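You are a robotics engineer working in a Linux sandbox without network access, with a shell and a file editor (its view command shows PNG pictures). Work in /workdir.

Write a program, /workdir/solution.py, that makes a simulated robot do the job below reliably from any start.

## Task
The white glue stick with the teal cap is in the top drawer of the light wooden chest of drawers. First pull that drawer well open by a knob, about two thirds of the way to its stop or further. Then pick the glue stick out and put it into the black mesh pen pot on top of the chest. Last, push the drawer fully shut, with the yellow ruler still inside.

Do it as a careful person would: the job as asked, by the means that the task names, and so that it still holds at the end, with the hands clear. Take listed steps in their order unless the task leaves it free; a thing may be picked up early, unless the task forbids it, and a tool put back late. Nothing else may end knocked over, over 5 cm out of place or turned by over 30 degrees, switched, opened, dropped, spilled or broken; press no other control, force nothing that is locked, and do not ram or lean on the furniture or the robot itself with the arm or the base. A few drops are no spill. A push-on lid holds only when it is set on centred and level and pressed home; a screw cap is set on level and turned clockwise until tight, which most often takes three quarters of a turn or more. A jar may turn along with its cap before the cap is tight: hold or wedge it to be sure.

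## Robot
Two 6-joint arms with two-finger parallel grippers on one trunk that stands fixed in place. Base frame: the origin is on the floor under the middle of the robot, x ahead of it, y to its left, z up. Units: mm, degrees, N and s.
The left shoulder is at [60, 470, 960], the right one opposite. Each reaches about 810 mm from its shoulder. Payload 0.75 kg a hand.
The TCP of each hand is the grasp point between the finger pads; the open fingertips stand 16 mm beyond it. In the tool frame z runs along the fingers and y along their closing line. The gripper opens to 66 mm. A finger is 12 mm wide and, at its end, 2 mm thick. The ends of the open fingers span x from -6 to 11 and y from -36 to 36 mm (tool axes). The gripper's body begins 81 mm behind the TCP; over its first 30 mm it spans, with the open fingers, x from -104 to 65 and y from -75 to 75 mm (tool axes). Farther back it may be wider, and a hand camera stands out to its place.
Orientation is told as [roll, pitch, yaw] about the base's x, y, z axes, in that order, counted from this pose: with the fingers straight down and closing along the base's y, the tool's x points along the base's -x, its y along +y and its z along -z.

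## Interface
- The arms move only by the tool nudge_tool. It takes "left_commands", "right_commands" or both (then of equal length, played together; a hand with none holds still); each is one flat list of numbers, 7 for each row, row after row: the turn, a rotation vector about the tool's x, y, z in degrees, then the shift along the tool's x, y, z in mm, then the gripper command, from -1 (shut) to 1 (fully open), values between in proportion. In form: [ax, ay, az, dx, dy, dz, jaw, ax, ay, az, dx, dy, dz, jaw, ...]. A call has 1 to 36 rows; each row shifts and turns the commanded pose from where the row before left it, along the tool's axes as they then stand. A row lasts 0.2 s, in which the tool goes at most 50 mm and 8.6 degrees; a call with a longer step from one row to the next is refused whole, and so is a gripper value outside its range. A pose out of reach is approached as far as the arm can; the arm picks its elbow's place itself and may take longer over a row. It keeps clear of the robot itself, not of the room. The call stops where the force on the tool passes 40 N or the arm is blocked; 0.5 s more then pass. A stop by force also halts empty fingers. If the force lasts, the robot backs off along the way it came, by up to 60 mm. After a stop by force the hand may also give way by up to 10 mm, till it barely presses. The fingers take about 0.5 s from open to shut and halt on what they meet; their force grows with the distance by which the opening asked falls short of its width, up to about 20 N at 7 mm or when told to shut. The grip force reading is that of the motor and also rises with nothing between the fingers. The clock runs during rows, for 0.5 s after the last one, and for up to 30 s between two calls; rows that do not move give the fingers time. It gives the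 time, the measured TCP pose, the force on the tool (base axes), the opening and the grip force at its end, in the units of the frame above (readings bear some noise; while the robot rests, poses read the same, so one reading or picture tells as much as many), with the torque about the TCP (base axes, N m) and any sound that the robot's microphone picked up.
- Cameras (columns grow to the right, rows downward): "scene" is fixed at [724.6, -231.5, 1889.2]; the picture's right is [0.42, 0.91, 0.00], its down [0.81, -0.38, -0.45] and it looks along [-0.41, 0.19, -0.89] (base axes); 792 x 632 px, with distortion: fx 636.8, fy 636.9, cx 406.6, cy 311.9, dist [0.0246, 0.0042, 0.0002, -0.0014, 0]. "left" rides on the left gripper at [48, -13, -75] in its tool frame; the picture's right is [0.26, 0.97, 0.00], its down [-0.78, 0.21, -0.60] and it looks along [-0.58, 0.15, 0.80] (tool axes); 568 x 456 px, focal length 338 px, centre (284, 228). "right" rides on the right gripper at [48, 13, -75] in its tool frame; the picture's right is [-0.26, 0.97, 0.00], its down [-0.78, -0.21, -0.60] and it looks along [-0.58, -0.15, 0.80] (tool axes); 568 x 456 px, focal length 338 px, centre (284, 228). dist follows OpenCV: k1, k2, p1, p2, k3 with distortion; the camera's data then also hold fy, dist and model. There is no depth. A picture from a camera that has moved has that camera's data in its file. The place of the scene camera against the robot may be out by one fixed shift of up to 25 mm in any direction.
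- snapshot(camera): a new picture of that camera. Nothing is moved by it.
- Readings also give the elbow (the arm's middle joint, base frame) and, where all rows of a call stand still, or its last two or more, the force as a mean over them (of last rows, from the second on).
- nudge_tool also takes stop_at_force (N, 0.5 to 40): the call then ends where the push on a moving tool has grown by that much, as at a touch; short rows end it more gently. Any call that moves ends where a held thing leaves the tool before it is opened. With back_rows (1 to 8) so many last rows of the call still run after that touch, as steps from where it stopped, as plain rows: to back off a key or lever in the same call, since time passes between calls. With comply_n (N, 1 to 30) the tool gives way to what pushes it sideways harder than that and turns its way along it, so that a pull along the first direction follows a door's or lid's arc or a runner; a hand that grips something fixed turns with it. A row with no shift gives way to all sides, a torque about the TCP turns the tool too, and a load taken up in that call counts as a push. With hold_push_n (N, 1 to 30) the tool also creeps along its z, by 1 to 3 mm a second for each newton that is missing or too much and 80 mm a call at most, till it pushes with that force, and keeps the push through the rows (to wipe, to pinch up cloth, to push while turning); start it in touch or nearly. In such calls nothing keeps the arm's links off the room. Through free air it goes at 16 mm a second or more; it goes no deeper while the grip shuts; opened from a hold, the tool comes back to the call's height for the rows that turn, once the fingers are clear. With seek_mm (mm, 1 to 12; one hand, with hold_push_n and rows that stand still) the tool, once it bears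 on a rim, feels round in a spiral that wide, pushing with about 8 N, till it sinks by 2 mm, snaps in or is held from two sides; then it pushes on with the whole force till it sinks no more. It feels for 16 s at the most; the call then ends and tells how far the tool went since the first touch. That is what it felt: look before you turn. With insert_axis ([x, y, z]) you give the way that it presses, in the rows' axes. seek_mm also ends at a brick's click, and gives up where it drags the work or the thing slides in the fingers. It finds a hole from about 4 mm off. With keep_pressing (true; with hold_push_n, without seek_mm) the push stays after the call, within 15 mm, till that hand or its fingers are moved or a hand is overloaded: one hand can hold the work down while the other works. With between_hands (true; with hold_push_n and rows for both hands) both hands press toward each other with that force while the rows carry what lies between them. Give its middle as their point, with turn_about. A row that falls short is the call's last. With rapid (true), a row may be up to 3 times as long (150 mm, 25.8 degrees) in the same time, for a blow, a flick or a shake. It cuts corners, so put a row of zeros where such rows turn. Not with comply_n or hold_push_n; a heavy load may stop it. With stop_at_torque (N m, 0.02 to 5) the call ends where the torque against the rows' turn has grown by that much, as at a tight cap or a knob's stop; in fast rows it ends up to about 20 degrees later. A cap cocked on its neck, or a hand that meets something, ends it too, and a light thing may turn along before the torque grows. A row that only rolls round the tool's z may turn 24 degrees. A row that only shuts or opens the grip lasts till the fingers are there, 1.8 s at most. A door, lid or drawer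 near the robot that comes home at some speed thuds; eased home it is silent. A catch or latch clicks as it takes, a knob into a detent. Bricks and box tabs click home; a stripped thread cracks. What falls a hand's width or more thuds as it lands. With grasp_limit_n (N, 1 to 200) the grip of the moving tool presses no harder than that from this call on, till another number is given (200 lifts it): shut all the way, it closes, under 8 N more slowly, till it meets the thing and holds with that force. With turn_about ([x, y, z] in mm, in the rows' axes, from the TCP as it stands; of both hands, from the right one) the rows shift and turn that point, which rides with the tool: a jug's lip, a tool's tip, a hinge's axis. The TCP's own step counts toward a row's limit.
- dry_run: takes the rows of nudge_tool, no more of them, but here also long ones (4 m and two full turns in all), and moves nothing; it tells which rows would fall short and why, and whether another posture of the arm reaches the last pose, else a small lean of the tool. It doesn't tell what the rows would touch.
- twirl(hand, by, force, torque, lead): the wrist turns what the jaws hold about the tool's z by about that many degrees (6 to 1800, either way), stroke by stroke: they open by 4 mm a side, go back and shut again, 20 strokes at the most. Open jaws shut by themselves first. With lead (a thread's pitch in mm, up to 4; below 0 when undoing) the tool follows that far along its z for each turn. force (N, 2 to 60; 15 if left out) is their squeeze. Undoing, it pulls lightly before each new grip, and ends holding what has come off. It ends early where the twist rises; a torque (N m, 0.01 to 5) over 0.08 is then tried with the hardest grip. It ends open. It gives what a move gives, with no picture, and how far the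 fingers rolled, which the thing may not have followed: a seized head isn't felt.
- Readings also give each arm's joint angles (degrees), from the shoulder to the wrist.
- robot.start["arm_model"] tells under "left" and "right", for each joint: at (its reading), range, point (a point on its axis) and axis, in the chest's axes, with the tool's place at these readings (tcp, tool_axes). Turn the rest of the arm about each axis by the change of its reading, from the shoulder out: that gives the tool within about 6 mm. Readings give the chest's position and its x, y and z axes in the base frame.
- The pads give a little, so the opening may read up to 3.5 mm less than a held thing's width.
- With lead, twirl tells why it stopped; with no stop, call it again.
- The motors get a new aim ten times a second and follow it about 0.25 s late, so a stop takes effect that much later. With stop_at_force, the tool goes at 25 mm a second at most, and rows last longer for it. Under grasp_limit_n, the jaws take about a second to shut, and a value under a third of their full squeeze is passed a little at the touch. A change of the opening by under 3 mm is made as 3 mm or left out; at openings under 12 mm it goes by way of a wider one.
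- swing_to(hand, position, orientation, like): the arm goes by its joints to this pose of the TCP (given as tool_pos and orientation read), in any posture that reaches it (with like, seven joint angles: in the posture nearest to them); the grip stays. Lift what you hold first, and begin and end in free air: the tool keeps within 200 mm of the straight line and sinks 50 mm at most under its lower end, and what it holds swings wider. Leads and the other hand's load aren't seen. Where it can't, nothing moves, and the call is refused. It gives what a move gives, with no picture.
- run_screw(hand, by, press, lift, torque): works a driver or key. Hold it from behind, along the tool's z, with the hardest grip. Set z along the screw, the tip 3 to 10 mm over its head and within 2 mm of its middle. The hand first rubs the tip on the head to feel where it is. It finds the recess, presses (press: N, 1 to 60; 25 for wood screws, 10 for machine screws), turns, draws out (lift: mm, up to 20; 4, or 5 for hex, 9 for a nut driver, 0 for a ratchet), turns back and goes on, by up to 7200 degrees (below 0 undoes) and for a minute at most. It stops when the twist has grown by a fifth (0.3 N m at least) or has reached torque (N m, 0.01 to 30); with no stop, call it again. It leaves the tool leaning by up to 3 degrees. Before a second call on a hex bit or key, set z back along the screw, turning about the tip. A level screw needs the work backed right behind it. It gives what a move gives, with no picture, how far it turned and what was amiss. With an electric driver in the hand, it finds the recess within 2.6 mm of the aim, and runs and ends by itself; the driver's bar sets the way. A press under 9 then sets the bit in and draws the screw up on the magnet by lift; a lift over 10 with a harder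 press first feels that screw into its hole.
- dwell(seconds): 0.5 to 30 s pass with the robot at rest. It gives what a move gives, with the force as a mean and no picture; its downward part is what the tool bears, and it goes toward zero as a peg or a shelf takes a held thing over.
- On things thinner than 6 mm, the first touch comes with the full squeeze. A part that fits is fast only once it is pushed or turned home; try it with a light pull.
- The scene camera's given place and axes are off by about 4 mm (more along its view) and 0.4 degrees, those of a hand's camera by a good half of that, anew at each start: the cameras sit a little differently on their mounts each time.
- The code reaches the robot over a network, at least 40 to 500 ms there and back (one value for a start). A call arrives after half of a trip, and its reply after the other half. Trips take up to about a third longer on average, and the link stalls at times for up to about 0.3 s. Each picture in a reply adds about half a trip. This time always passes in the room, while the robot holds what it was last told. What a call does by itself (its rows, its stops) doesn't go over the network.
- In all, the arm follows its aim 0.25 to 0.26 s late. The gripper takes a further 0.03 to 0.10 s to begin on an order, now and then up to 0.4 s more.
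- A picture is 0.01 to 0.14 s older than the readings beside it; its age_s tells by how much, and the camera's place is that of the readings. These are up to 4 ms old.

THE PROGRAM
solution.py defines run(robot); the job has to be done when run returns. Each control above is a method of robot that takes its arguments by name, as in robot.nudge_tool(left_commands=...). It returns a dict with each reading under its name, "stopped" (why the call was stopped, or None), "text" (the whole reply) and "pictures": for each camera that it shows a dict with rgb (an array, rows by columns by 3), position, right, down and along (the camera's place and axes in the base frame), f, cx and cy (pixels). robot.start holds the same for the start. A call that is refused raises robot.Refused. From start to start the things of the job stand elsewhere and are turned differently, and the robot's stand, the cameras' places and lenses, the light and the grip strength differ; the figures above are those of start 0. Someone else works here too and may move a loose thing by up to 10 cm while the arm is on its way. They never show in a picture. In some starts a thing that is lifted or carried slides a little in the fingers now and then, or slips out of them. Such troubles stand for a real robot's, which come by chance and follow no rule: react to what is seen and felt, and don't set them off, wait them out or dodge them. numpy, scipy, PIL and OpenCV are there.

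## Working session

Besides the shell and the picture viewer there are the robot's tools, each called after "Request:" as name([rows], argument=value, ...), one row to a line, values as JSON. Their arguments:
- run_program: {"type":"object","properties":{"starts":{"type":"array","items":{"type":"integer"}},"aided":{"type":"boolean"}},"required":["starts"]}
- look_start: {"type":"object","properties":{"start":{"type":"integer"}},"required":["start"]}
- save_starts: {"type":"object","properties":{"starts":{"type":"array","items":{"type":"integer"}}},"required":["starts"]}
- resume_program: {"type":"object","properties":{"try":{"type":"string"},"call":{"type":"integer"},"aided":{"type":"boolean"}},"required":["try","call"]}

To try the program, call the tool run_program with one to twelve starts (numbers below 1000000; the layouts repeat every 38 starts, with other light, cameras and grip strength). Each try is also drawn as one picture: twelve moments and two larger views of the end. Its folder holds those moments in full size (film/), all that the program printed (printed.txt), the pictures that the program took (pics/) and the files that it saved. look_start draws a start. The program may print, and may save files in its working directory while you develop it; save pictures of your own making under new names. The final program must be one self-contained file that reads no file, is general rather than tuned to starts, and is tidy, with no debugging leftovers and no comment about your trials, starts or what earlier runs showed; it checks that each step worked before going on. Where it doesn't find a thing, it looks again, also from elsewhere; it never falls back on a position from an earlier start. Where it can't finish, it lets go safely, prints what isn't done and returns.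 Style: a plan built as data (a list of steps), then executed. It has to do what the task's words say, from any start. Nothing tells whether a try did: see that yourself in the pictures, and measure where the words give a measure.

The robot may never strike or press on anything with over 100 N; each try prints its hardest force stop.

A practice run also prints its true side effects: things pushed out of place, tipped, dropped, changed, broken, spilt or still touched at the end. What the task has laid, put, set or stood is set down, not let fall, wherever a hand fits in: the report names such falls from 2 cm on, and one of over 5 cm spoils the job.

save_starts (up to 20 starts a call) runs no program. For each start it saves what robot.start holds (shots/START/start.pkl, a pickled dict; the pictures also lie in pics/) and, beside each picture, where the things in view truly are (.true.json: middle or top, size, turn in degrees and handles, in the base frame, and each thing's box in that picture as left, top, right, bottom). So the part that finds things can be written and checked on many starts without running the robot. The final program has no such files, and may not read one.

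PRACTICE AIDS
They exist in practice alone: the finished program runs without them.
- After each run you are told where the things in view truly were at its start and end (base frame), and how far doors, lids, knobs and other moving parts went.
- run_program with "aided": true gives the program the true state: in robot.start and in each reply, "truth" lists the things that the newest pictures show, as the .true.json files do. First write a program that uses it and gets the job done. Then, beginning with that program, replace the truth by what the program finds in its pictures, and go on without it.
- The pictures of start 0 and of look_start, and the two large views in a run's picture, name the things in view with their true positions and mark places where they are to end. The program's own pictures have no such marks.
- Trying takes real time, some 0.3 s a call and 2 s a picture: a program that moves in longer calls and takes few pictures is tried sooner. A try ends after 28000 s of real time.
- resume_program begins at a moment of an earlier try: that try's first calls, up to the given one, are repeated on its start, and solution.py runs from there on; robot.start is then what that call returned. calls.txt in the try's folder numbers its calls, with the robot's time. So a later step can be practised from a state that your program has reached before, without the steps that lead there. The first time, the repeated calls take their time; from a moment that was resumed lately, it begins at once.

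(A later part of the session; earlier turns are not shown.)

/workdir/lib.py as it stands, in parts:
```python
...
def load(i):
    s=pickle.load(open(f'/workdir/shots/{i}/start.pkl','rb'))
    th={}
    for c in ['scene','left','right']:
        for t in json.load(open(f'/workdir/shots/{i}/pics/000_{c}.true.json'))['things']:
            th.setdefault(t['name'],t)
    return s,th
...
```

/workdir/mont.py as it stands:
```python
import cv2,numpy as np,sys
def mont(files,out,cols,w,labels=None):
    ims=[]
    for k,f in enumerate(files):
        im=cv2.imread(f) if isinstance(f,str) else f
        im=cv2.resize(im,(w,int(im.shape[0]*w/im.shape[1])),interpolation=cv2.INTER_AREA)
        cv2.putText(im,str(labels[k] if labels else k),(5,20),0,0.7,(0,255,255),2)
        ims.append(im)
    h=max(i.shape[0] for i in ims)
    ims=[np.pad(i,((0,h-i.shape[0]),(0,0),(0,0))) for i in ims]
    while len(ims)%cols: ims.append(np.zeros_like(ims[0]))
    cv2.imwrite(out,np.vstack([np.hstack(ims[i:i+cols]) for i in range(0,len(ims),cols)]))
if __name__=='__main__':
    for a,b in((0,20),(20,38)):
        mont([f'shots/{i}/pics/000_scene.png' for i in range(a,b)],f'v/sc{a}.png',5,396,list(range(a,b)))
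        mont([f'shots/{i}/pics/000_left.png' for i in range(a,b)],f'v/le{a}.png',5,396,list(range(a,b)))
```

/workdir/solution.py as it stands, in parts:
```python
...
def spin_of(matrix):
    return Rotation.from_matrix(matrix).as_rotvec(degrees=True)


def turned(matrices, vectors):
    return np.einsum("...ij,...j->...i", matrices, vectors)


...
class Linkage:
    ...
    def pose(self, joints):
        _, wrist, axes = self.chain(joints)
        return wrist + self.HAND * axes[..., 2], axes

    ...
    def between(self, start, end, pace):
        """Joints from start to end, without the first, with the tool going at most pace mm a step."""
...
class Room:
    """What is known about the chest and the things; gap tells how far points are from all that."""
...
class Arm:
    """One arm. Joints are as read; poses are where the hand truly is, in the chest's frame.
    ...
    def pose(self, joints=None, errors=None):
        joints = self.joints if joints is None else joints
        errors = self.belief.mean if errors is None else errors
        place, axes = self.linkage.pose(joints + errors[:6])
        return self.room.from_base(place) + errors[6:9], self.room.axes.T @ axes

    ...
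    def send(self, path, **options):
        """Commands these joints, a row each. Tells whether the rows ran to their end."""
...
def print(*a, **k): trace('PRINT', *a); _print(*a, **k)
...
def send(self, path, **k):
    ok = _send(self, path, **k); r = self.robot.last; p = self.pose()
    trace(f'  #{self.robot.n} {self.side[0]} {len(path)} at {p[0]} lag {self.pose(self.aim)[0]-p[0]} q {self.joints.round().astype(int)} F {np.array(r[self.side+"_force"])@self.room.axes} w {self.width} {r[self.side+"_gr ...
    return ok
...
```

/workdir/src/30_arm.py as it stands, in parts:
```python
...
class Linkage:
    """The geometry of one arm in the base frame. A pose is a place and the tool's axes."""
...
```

```bash
cd /workdir; grep  "^< plan_stroke\|look\|STOP" runs/010_start20/trace.txt | cut -c1-180 | head -20; echo; grep -v "widest_opening\|^> park\|^> stroke" runs/011_start30/trace.txt | cut -c1-170 | tail -18 | head -12; echo;  grep -v "widest_opening\|^> park\|^> stroke" runs/011_start32/trace.txt | cut -c1-170 | grep -B14 -A3 "FAIL"
```

```text
  #0 look left scores [115. 115.] err [-0.4 -0.   0.2 -0.6  1.5 -1.  -6.9 -7.2 -0.4] t 0.1+-1.0 true 0.0 jump [-11.4 -12.7  -1. ] at [ 233.9 -505.5 1184.5] mount [-2.8  1.4  1.3] 7
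  #0 look right scores [17. 17.] err [0. 0. 0. 0. 0. 0. 0. 0. 0.] t 0.1+-1.0 true 0.0 jump [0. 0. 0.] at [ 716.8    7.8 1158. ] mount [-2.3  2.5 -2.1] 71
< plan_stroke ['left', 0, array([-0.6,  0.6, -0.5]), np.float64(343.0)] cpu 0.1
  #3 look left scores [101. 100.] err [-0.2 -0.2  0.2 -0.7  1.4 -0.5 -9.3 -9.4  0.2] t 0.0+-1.0 true 0.0 jump [-0.4 -1.   2.4] at [  50.5 -249.4  836.4] mount [-2.9  1.3  1.4] 82
  #6 look left scores [55. 52.] err [-0.2 -0.3  0.2 -0.6  1.3 -0.4 -9.3 -9.3  0.3] t 0.3+-1.0 true 0.0 jump [0.1 0.  0.3] at [  22.6 -223.1  803. ] mount [-2.9  1.3  1.4] 83
   STOPPED stopped in row 6 (left hand): the force on the tool passed its limit at 40 N (the readings are from after the stop); the commanded pose is now the measured one
  #13 look left scores [75. 75.] err [ -0.3  -0.2   0.2  -0.7   1.3  -0.4 -10.1  -9.2   0.1] t 10.1+-1.0 true 9.7 jump [-1.   0.2 -0.2] at [  52.3 -251.3  814.7] mount [-2.9  1.3  
< plan_stroke ['left', 0, array([-0.6,  0.6, -0.5]), np.float64(125.91948388874196)] cpu 0.1
  #16 look left scores [73. 73.] err [ -0.2  -0.2   0.2  -0.8   1.4  -0.3 -10.1  -9.3  -0. ] t 10.1+-1.0 true 9.7 jump [ 0.2  0.1 -0.1] at [  54.5 -253.4  815.9] mount [-2.9  1.3  
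  #19 look left scores [48. 50.] err [ -0.2  -0.2   0.2  -0.8   1.3  -0.4 -10.1  -9.1  -0.1] t 10.5+-1.0 true 9.7 jump [ 0.4  0.4 -0.1] at [  31.9 -221.5  805.5] mount [-2.9  1.3  
   STOPPED stopped in row 3 (left hand): the force on the tool passed its limit at 40 N (the readings are from after the stop); the commanded pose is now the measured one
  #28 look left scores [98. 99.] err [ -0.1  -0.3   0.3  -0.8   1.5  -0.2 -10.7 -10.1   0.1] t 59.6+-1.0 true 59.4 jump [ 0.1 -1.3  0.4] at [ 103.3 -251.4  815. ] mount [-2.9  1.3 
< plan_stroke ['left', 0, array([-0.6,  0.6, -0.5]), np.float64(119.2693944466993)] cpu 0.1
  #31 look left scores [100.  95.] err [ -0.1  -0.2   0.3  -0.8   1.5  -0.2 -10.8  -9.8   0. ] t 59.6+-1.0 true 59.4 jump [-0.3  0.2 -0.5] at [ 103.7 -252.3  815.9] mount [-2.9  1.
  #35 look left scores [65. 66.] err [ -0.1  -0.2   0.3  -0.8   1.5  -0.3 -11.1  -9.3  -0. ] t 59.3+-1.0 true 59.4 jump [-0.3  0.3 -0.4] at [  80.7 -222.   803.1] mount [-2.9  1.3 
  #49 look left scores [77. 77.] err [  0.   -0.2   0.3  -0.7   1.4  -0.3 -11.6 -10.4   0.1] t 117.8+-1.0 true 117.6 jump [ 0.8 -1.   0.3] at [ 161.1 -246.8  816.1] mount [-2.9  1.
< plan_stroke ['left', 0, array([-0.6,  0.6, -0.5]), np.float64(131.86526725433058)] cpu 0.1
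  #52 look left scores [76. 80.] err [  0.   -0.3   0.3  -0.7   1.4  -0.4 -11.9 -10.7   0.2] t 117.7+-1.0 true 117.6 jump [-0.1 -0.2  0.2] at [ 161.5 -250.5  815.6] mount [-2.9  1.
  #56 look left scores [58. 60.] err [  0.   -0.2   0.3  -0.7   1.4  -0.5 -12.2 -10.3   0.2] t 117.7+-1.0 true 117.6 jump [-0.3  0.1 -0.7] at [ 139.5 -222.2  802.3] mount [-2.9  1.
  #70 look left scores [82. 80.] err [  0.   -0.2   0.3  -0.7   1.3  -0.6 -12.  -10.1   0.1] t 132.2+-1.0 true 131.9 jump [ 0.2  0.3 -0.3] at [ 177.3 -243.7  814.8] mount [-2.9  1.

  #36 r 4 at [189.8 200.5 782.9] lag [-0.5  3.   4. ] q [  6  63  71 116  43  43] F [ 3.9 -1.3  5.2] w 34.2 21.5 T 89.9
> drag ['right', np.float64(343.0)]
  #37 r 9 at [243.  200.3 783.2] lag [6.3 3.2 3.7] q [  2  57  85 120  50  34] F [-23.5  13.9  -2.1] w 34.2 20.9 T 92.4
  #38 r 9 at [302.1 200.3 783.4] lag [7.1 3.3 3.5] q [ -4  53  96 119  56  28] F [-22.   13.4  -2.6] w 34.2 21.1 T 94.8
  #39 r 4 at [329.  200.1 783.5] lag [7.8 3.4 3.5] q [ -6  51 101 118  59  26] F [-22.1  14.   -3.2] w 34.2 21.0 T 96.3
  #40 r 4 at [334.8 200.1 783.5] lag [8.  3.4 3.4] q [ -7  51 102 117  59  26] F [-20.7  12.3  -3. ] w 34.2 20.8 T 97.8
  #41 r 13 at [350.7 200.3 783.3] lag [10.1  3.3  3.6] q [ -9  50 104 116  61  25] F [-24.   12.3  -4. ] w 34.2 20.7 T 101.1
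  #42 r 13 at [368.9 200.  781.5] lag [10.   3.5  5.4] q [-11  50 107 115  63  23] F [-22.   12.5  -4.8] w 34.3 20.5 T 104.4
   STOPPED stopped in row 4 (right hand): the held thing left the tool; the commanded pose is now the measured one
  #43 r 13 at [381.1 201.4 777. ] lag [0. 0. 0.] q [-13  50 108 113  63  23] F [ 1.9 -1.3  0.7] w 0.0 16.5 T 106.0
PRINT FAIL the knob slipped out of the fingers
> let_go ['right']

  #5 l 7 at [  24.3 -229.9  792.4] lag [-1.8  0.5 -0.6] q [  35   52   85 -122   32   37] F [  2.9 -16.8   9. ] w 65.9 0.1 T 32.2
  #6 l 2 at [  21.2 -225.6  798. ] lag [-0.2  0.8  1.4] q [  35   52   84 -120   32   34] F [  3.7 -15.2   7.1] w 65.9 0.1 T 33.3
  #7 look left scores [64. 66.] err [ 0.5 -0.   0.1 -1.3  0.8 -3.4  3.5 -2.7  0.7] t 0.7+-1.0 true 0.0 jump [ 0.3  0.1 -0.2] at [  21.4 -225.5  797.7] mount [ 2.6 -0.9  0
  #8 l 5 at [   5.5 -199.4  787.1] lag [-2.6 -0.5 -0.1] q [  34   58   74 -118   29   30] F [  5.4 -18.9   8.2] w 65.9 0.1 T 36.4
  #9 l 1 at [   3.  -200.   785.7] lag [-2.2 -1.  -0.1] q [  34   58   74 -118   29   30] F [  3.4 -10.4   6.5] w 65.9 0.0 T 37.3
  #10 l 4 at [   3.  -199.6  785.1] lag [-2.3 -1.4  0.4] q [  33   58   74 -118   28   30] F [ 3.5 -5.   7. ] w 30.7 28.8 T 39.0
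> drag ['left', np.float64(328.0888089115406)]
   STOPPED stopped in row 7 (left hand): the force on the tool passed its limit at 40 N (the readings are from after the stop); the commanded pose is now the measured one
  #11 l 9 at [  17.6 -199.9  785.5] lag [0. 0. 0.] q [  35   58   75 -116   31   30] F [ 4.  -5.8  1.3] w 30.7 28.5 T 40.9
> let_go ['left']
  #12 l 1 at [  17.6 -199.8  785.4] lag [ 0.  -0.1  0.1] q [  35   58   75 -116   31   30] F [ 5.3 -6.6  0.9] w 30.7 29.0 T 41.8
  #13 l 4 at [  14.1 -200.8  785. ] lag [3.5 0.9 0.5] q [  35   58   75 -116   31   29] F [ 0.3  1.8 -2.2] w 65.7 0.0 T 43.5
   STOPPED stopped in row 4 (left hand): the force on the tool passed its limit at 40 N (the readings are from after the stop); the commanded pose is now the measured one
  #14 l 7 at [  21.2 -214.4  778.7] lag [0. 0. 0.] q [  36   57   79 -118   32   32] F [  3.7 -15.3   5.4] w 65.7 0.0 T 44.8
PRINT FAIL the hand met something
> plan_stroke [343.0]
< plan_stroke ['left', 0, array([-0.6,  0.7, -0.4]), np.float64(328.1026411089566)] cpu 0.2
> grip_knob ['left', 0, array([-0.6,  0.7, -0.4])]
```

View /workdir/runs/010_start28/film.png

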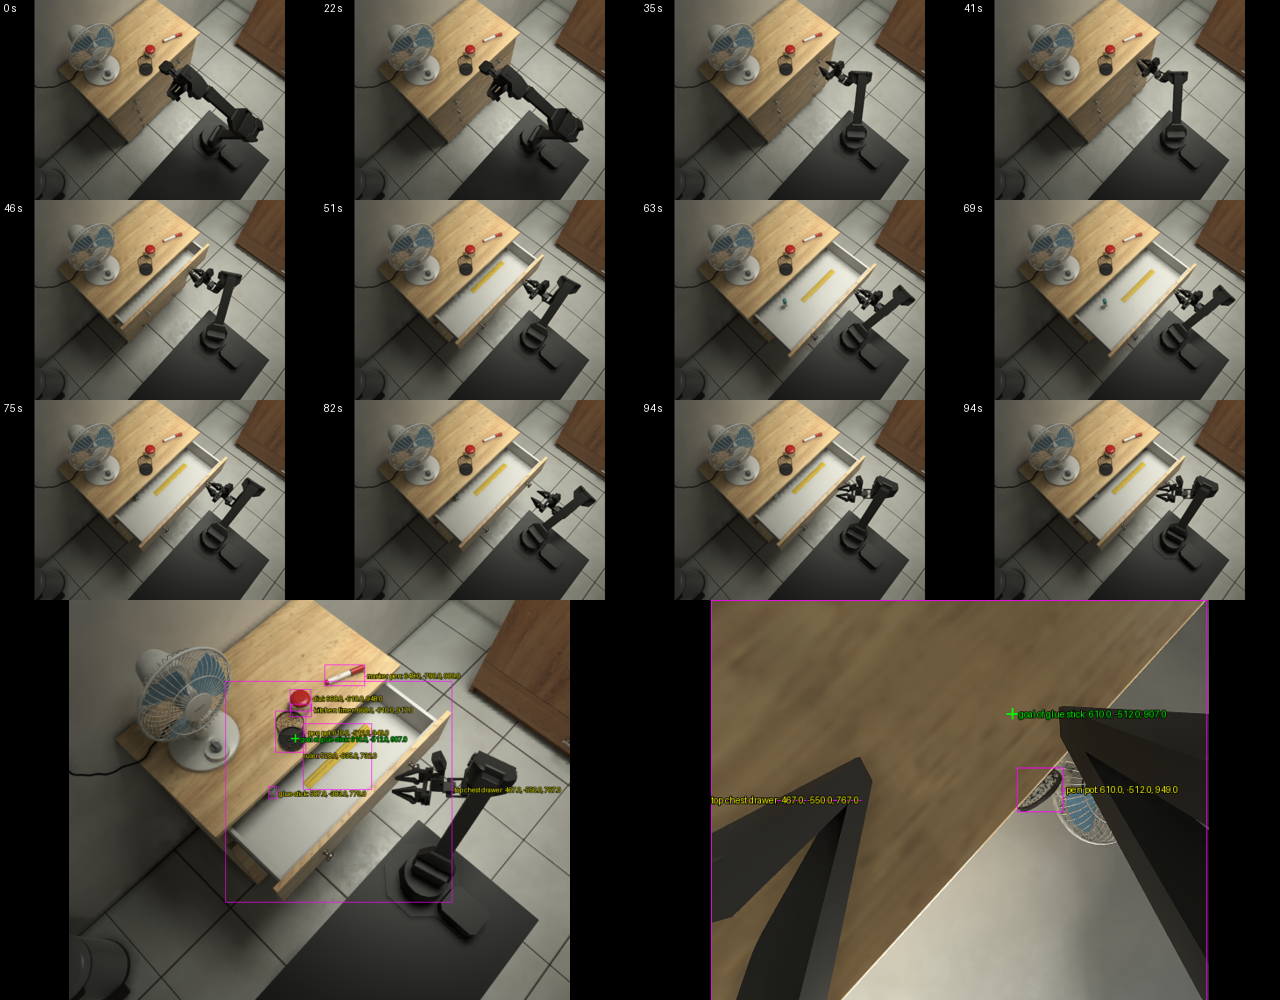

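```bash
cd /workdir; python3 - <<'E'
import pickle
s=pickle.load(open('shots/28/start.pkl','rb'))
for side in('left','right'):
    m=s['arm_model'][side]
    for j in (m['joints'] if 'joints' in m else m): print(side,j)
print(s.keys())
E
cat > /tmp/probe.py <<'E'
def run(robot):
    room=Room()
    for side in ('left','right'):
        arm=Arm(robot,side,room)
        def dry(goal,name):
            path=arm.linkage.between(arm.joints,np.array(goal,float),200)[:36]
            places, axes = arm.linkage.pose(np.vstack([arm.joints, path]))
            back = np.swapaxes(axes[:-1], 1, 2)
            rows = np.column_stack([spin_of(back @ axes[1:]), turned(back, np.diff(places, axis=0)), np.ones(len(back))])
            try:
                r=robot.dry_run(**{side+'_commands':rows.ravel().tolist()})
                print(side,goal,len(rows),r['text'][:420].replace('\n',' | '))
            except robot.Refused as e: print(side,goal,'REFUSED',e)
        for g in ([-110,20,100,0,60,0],[110,20,100,0,60,0],[40,72,50,0,-0+30,0],[40,85,40,0,30,0],[40,100,40,0,30,0],[40,60,14,0,60,0]):
            dry(g,'')
E
cat src/[1-4]*.py /tmp/probe.py > solution.py
```

```text
left at
left range
left point
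left axis
left slides
left tcp
left tool_axes
right at
right range
right point
right axis
right slides
right tcp
right tool_axes
dict_keys(['stopped', 'text', 'time', 'left_tool_pos', 'left_orientation', 'left_force', 'left_moment', 'left_grip_width', 'left_gripper_force', 'left_joint angles', 'left_elbow', 'right_tool_pos', 'right_orientation', 'right_force', 'right_moment', 'right_grip_width', 'right_gripper_force', 'right_joint angles', 'right_elbow', 'chest position', 'chest axes', 'pictures', 'arm_model'])
```

Request:
run_program(starts=[28], aided=true)

```text
start 28: the program ran to its end; ended at 3 s after 12 calls; force stops 0; side effects: none; picture: runs/012_start28/film.png
truly, at the start (base frame, mm): top chest drawer middle [706.0, -550.0, 767.0], slid to 0.0 (shut 0.0, open 343.0); pen pot middle [610.0, -512.0, 949.0], turned 1.0 degrees
truly, at the end (base frame, mm): top chest drawer middle [706.0, -550.0, 767.0], slid to 0.0 (shut 0.0, open 343.0); pen pot middle [610.0, -512.0, 949.0], turned 1.0 degrees
truly, parts that move: top chest drawer slides from 0 (shut) to 343 (open) mm: 0 at the start, 0 to 0 on the way, 0 at the end
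5: the arm would meet the robot's body; short by 79.0 mm and 10.0 degrees; no clear posture reaches the last pose from here; it does with the tool turned by [-10.0, 28.0, 0.0] degrees about the base axes)
left [110, 20, 100, 0, 60, 0] 5 left hand would fall short: row 5 (row 5: the arm would meet the robot's body; short by 7.0 mm and 1.0 degrees; no clear posture reaches the last pose from here; it does with the tool turned by [5.0, 14.0, 0.0] degrees about the base axes)
left [40, 72, 50, 0, 30, 0] 5 left hand would fall short: row 5 (row 5: joint 2 at its end (1 is at the shoulder); short by 11.0 mm and 1.0 degrees; no clear posture reaches the last pose from here; it does with the tool turned by [0.0, -14.0, 5.0] degrees about the base axes)
left [40, 85, 40, 0, 30, 0] 5 left hand would fall short: row 5 (row 5: joint 2 at its end (1 is at the shoulder); short by 100.0 mm and 5.0 degrees; no clear posture reaches the last pose from here)
left [40, 100, 40, 0, 30, 0] 6 left hand would fall short: row 5, 6 (row 5: joint 2 at its end (1 is at the shoulder); short by 65.0 mm and 3.0 degrees; no clear posture reaches the last pose from here)
left [40, 60, 14, 0, 60, 0] 4 every row is in reach
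right [-110, 20, 100, 0, 60, 0] 5 right hand would fall short: row 5 (row 5: the arm would meet the robot's body; short by 79.0 mm and 9.0 degrees; no clear posture reaches the last pose from here; it does with the tool turned by [10.0, 28.0, 0.0] degrees about the base axes)
right [110, 20, 100, 0, 60, 0] 5 right hand would fall short: row 5 (row 5: the arm would meet the robot's body; short by 6.0 mm and 1.0 degrees; no clear posture reaches the last pose from here; it does with the tool turned by [-14.0, 6.0, 0.0] degrees about the base axes)
right [40, 72, 50, 0, 30, 0] 4 right hand would fall short: row 4 (row 4: joint 2 at its end (1 is at the shoulder); short by 7.0 mm and 0.0 degrees; no clear posture reaches the last pose from here; it does with the tool turned by [14.0, -2.0, 5.0] degrees about the base axes)
right [40, 85, 40, 0, 30, 0] 5 right hand would fall short: row 5 (row 5: joint 2 at its end (1 is at the shoulder); short by 98.0 mm and 6.0 degrees; no clear posture reaches the last pose from here)
right [40, 100, 40, 0, 30, 0] 6 right hand would fall short: row 5, 6 (row 5: joint 2 at its end (1 is at the shoulder); short by 64.0 mm and 3.0 degrees; no clear posture reaches the last pose from here)
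right [40, 60, 14, 0, 60, 0] 4 every row is in reach
```

```bash
cd /workdir; python3 - <<'E'
import pickle
s=pickle.load(open('shots/28/start.pkl','rb'))
print(s['arm_model']['right']['range'])
E
head -1 runs/012_start28/printed.txt | cut -c1-200; grep -n "" runs/010_start28/calls.txt | sed -n '15,20p;30,42p'
```

```text
[[-175.0, 175.0], [-104.0, 70.0], [0.0, 0.0], [2.0, 178.0], [-175.0, 175.0], [-105.0, 126.0], [-175.0, 175.0]]
left [-110, 20, 100, 0, 60, 0] 5 left hand would fall short: row 5 (row 5: the arm would meet the robot's body; short by 79.0 mm and 10.0 degrees; no clear posture reaches the last pose from here; it 
15:15 53.8 s nudge_tool
16:16 55.7 s nudge_tool
17:17 57.2 s nudge_tool
18:18 58.7 s nudge_tool
19:19 60.2 s nudge_tool
20:20 61.8 s nudge_tool
30:30 79.2 s snapshot
31:31 82.1 s nudge_tool
32:32 83.1 s nudge_tool
33:33 85.0 s nudge_tool
34:34 86.0 s nudge_tool
35:35 87.9 s nudge_tool
36:36 88.8 s nudge_tool
37:37 90.4 s nudge_tool
38:38 91.3 s nudge_tool
39:39 93.9 s nudge_tool
```

```bash
cd /workdir; cat > /tmp/probe.py <<'E'
import pickle
np.set_printoptions(suppress=True, linewidth=220, precision=2)
class Spy:
    def __init__(s, r): s.r = r; s.start = r.start
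    def nudge_tool(s, **k):
        s.last = s.r.nudge_tool(**k); return s.last
def run(robot):
    room=Room();spy=Spy(robot);out=[]
    arm=Arm(spy,'right',room)
    rng=np.random.default_rng(1)
    for base in ([-30,-10,90,0,90,0],[-40,45,60,40,70,30],[-40,25,40,-40,50,-60]):
        base=np.array(base,float)
        arm.send(arm.linkage.between(arm.aim,base,28))
        for k in range(10):
            step=rng.choice([-1,1],6)*rng.choice([1,2.5,4,6],6)
            goal=base+np.clip(arm.aim+step-base,-8,8)
            q0,a0=arm.joints,arm.aim
            arm.send(arm.linkage.between(arm.aim,goal,8))
            r=spy.last
            out.append(dict(q0=q0,a0=a0,a=arm.aim,q=arm.joints,F=r['right_force'],M=r['right_moment'],stopped=r['stopped']))
    pickle.dump(out,open('fr.pkl','wb'))
    arm.send(arm.linkage.between(arm.aim,np.array([-90,20,100,0,60,0.]),28))
    arm.send(arm.linkage.between(arm.aim,np.array([-108,20,100,0,60,0.]),20))
    print(arm.aim,arm.joints,spy.last['stopped'],spy.last['text'][:300])
    arm.send(arm.linkage.between(arm.aim,np.array([-90,20,100,0,60,0.]),20))
    print(arm.aim,arm.joints,spy.last['stopped'],spy.last['text'][:100])
E
cat src/[1-4]*.py /tmp/probe.py > solution.py
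```

```text
(no output)
```

Request:
run_program(starts=[0,5,30], aided=true)

```text
start 0: the program ran to its end; ended at 90 s after 36 calls; force stops 0; side effects: none; picture: runs/013_start0/film.png
truly, at the start (base frame, mm): top chest drawer middle [818.0, 110.0, 767.0], slid to 0.0 (shut 0.0, open 343.0); pen pot middle [550.0, 218.0, 949.0], turned -105.0 degrees; desk fan vanes middle [701.0, 305.0, 1165.0], turned to 0.0 degrees (shut 0.0, open 180.0)
truly, at the end (base frame, mm): top chest drawer middle [818.0, 110.0, 767.0], slid to 0.0 (shut 0.0, open 343.0); pen pot middle [550.0, 218.0, 949.0], turned -105.0 degrees; desk fan vanes middle [701.0, 305.0, 1165.0], turned to 0.0 degrees (shut 0.0, open 180.0)
truly, parts that move: top chest drawer slides from 0 (shut) to 343 (open) mm: 0 at the start, 0 to 0 on the way, 0 at the end; desk fan vanes turns from 0 (shut) to 180 (open) degrees: 0 at the start, 0 to 0 on the way, 0 at the end
[-108.   20.  100.    0.   60.    0.] [-100.22   21.98  100.48    0.93   59.73   -0.39] None time: 87.6
left_tool_pos: [303.3, 183.2, 1185.8]
left_orientation: [0.3, 0.4, 0.0]
left_force: [-0.3, 0.8, 1.0]
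left_moment: [-0.04, -0.01, 0.01]
left_grip_width: 66.0
left_gripper_force: 0.3
left_joint angles: [49.6, 10.5, 0.0, 51.3, 0.2, 118.7, 49.7]
left_elbow: [133.0, 384.0, 1244.1]
right_tool_p
[-90.  20. 100.   0.  60.   0.] [-82.45  22.19  99.91   0.82  60.1   -0.16] None time: 89.8
left_tool_pos: [303.3, 183.2, 1185.8]
left_orientation: [0.3, 0.4, 0.0]
left_force: [0.3,

start 5: the program ran to its end; ended at 87 s after 36 calls; force stops 0; side effects: none; picture: runs/013_start5/film.png
truly, at the start (base frame, mm): top chest drawer middle [853.0, 217.0, 767.0], slid to 0.0 (shut 0.0, open 343.0); pen pot middle [597.0, 339.0, 949.0], turned 162.0 degrees
truly, at the end (base frame, mm): top chest drawer middle [853.0, 217.0, 767.0], slid to 0.0 (shut 0.0, open 343.0); pen pot middle [597.0, 339.0, 949.0], turned 162.0 degrees
truly, parts that move: top chest drawer slides from 0 (shut) to 343 (open) mm: 0 at the start, 0 to 0 on the way, 0 at the end
[-108.   20.  100.    0.   60.    0.] [-100.33   22.37  100.06    0.82   60.07   -0.14] None time: 85.1
left_tool_pos: [272.3, 225.4, 1185.1]
left_orientation: [0.3, 0.4, -0.2]
left_force: [0.1, -0.9, 0.8]
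left_moment: [0.05, 0.0, 0.03]
left_grip_width: 66.0
left_gripper_force: 0.0
left_joint angles: [49.0, -1.4, 0.0, 67.1, 0.1, 114.8, 48.8]
left_elbow: [94.1, 429.9, 1260.9]
right_tool_pos:
[-90.  20. 100.   0.  60.   0.] [-82.76  22.25 100.19   0.93  60.16  -0.32] None time: 87.2
left_tool_pos: [272.3, 225.4, 1185.1]
left_orientation: [0.3, 0.4, -0.2]
left_force: [-0.

start 30: the program ran to its end; ended at 86 s after 36 calls; force stops 0; side effects: none; picture: runs/013_start30/film.png
truly, at the start (base frame, mm): top chest drawer middle [818.0, 110.0, 767.0], slid to 0.0 (shut 0.0, open 343.0); pen pot middle [617.0, 148.0, 949.0], turned 166.0 degrees
truly, at the end (base frame, mm): top chest drawer middle [818.0, 110.0, 767.0], slid to 0.0 (shut 0.0, open 343.0); pen pot middle [617.0, 148.0, 949.0], turned 166.0 degrees
truly, parts that move: top chest drawer slides from 0 (shut) to 343 (open) mm: 0 at the start, 0 to 0 on the way, 0 at the end
[-108.   20.  100.    0.   60.    0.] [-100.22   22.41  100.32    0.82   59.67   -0.14] None time: 84.1
left_tool_pos: [260.6, 127.3, 1183.9]
left_orientation: [0.3, 0.2, -0.1]
left_force: [0.1, -1.6, 0.3]
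left_moment: [-0.02, 0.01, -0.01]
left_grip_width: 66.0
left_gripper_force: 0.0
left_joint angles: [59.6, 16.0, 0.0, 43.7, 0.1, 120.8, 59.5]
left_elbow: [131.1, 349.0, 1232.1]
right_tool_
[-90.  20. 100.   0.  60.   0.] [-82.41  21.97 100.49   0.72  59.84   0.23] None time: 86.2
left_tool_pos: [260.6, 127.4, 1183.9]
left_orientation: [0.3, 0.2, -0.1]
left_force: [-0.
```

```bash
cd /workdir; cat > t21.py <<'E'
from dv import *
np.set_printoptions(precision=2)
lk=Linkage('right')
def jac(q):
    p,R=lk.pose(q);J=[]
    for s in np.eye(6)*.01:
        p2,R2=lk.pose(q+s);J.append(np.append((p2-p)/1000,np.radians(spin_of(R2@R.T)))/np.radians(.01))
    return np.array(J).T
for st in(0,5,30):
    D=pickle.load(open(f'runs/013_start{st}/fr.pkl','rb'))
    lag=np.array([d['a']-d['q'] for d in D]);mv=np.array([d['q']-d['q0'] for d in D]);tau=np.array([jac(d['q']).T@np.append(d['F'],d['M']) for d in D])
    print('start',st)
    for j in range(6):
        o=[]
        for b in range(3):
            s=slice(10*b,10*b+10);P=mv[s,j]>.5;N=mv[s,j]<-.5
            o.append('lag+ %5.2f±%.2f lag- %5.2f±%.2f tau %5.2f %5.2f'%(lag[s,j][P].mean(),lag[s,j][P].std(),lag[s,j][N].mean(),lag[s,j][N].std(),tau[s,j][P].mean(),tau[s,j][N].mean()))
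        print(j+1,' | '.join(o))
E
OMP_NUM_THREADS=1 python3 t21.py 2>/dev/null
```

```text
start 0
1 lag+  0.35±0.12 lag-  0.09±0.12 tau -0.15  0.12 | lag+  0.12±0.05 lag- -0.19±0.09 tau  1.31 -0.51 | lag+  0.32±0.05 lag-  0.06±0.07 tau -0.12  0.34
2 lag+  0.40±0.11 lag- -1.34±0.12 tau  0.46  1.18 | lag+ -0.21±0.13 lag- -2.56±0.08 tau -0.67  1.56 | lag+ -0.71±0.37 lag- -2.59±0.18 tau  0.64 -0.77
3 lag+  0.34±0.09 lag- -0.69±0.03 tau -4.14  3.84 | lag+  0.67±0.11 lag- -0.20±0.27 tau -3.78  4.68 | lag+  0.58±0.46 lag-  0.41±0.61 tau -1.44  1.67
4 lag+ -0.27±0.15 lag- -0.68±0.19 tau  0.03  0.06 | lag+ -0.04±0.06 lag- -0.40±0.09 tau -0.59  0.09 | lag+ -0.61±0.26 lag- -0.95±0.15 tau  0.11  0.24
5 lag+  0.25±0.17 lag- -0.23±0.11 tau  0.12  0.46 | lag+ -0.08±0.13 lag- -0.60±0.16 tau -1.30  3.27 | lag+ -0.27±0.34 lag- -0.71±0.07 tau  1.68 -1.48
6 lag+  0.41±0.15 lag- -0.02±0.12 tau -0.02  0.04 | lag+  0.02±0.22 lag- -0.26±0.07 tau -0.02  0.07 | lag+  0.19±0.27 lag-  0.13±0.18 tau -0.05  0.04
start 5
1 lag+  0.36±0.05 lag-  0.08±0.05 tau -0.30  0.39 | lag+  0.16±0.09 lag- -0.18±0.06 tau  0.86 -1.03 | lag+  0.32±0.01 lag- -0.00±0.08 tau  0.85 -0.13
2 lag+  0.26±0.12 lag- -1.50±0.16 tau  0.64  1.10 | lag+ -0.18±0.11 lag- -2.81±0.03 tau -0.15  1.56 | lag+ -0.75±0.47 lag- -3.28±0.31 tau -1.31  0.34
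3 lag+  0.29±0.22 lag- -0.53±0.07 tau -3.73  3.26 | lag+  0.68±0.16 lag- -0.14±0.12 tau -2.54  4.07 | lag+  1.65±0.59 lag-  1.34±0.92 tau -2.84  1.68
4 lag+ -0.33±0.10 lag- -0.72±0.10 tau -0.01  0.21 | lag+ -0.09±0.08 lag- -0.40±0.13 tau -0.50  0.01 | lag+ -0.84±0.17 lag- -1.12±0.09 tau -0.16  0.33
5 lag+  0.25±0.19 lag- -0.41±0.12 tau  0.43  0.66 | lag+ -0.19±0.09 lag- -0.65±0.14 tau -1.73  3.74 | lag+ -0.82±0.60 lag- -0.97±0.25 tau  2.81 -1.85
6 lag+  0.44±0.26 lag-  0.02±0.16 tau -0.03  0.02 | lag+  0.07±0.13 lag- -0.22±0.08 tau -0.03  0.04 | lag+  0.72±0.17 lag-  0.65±0.24 tau -0.06  0.02
start 30
1 lag+  0.47±0.12 lag-  0.09±0.10 tau -0.09  0.31 | lag+  0.19±0.06 lag- -0.12±0.05 tau  1.05  0.10 | lag+  0.40±0.05 lag-  0.04±0.06 tau -1.07  0.04
2 lag+  0.35±0.02 lag- -1.53±0.09 tau  0.48  0.96 | lag+ -0.24±0.15 lag- -2.68±0.12 tau  0.23  1.17 | lag+ -0.59±0.51 lag- -3.03±0.08 tau -1.42  1.93
3 lag+  0.32±0.13 lag- -0.52±0.06 tau -3.81  2.52 | lag+  0.56±0.16 lag- -0.08±0.05 tau -1.87  4.10 | lag+  0.78±0.53 lag-  0.33±0.27 tau -0.55  3.16
4 lag+ -0.31±0.12 lag- -0.69±0.09 tau -0.09  0.21 | lag+ -0.06±0.14 lag- -0.50±0.11 tau -0.42  0.00 | lag+ -0.64±0.14 lag- -0.98±0.14 tau -0.04  0.37
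5 lag+  0.27±0.11 lag- -0.31±0.08 tau  0.14  0.31 | lag+ -0.21±0.09 lag- -0.64±0.18 tau -1.60  4.22 | lag+ -0.36±0.10 lag- -0.85±0.32 tau  2.75 -0.93
6 lag+  0.41±0.16 lag-  0.11±0.19 tau -0.03  0.04 | lag+ -0.02±0.12 lag- -0.18±0.10 tau -0.01  0.05 | lag+  0.21±0.19 lag-  0.22±0.16 tau -0.02  0.02
```

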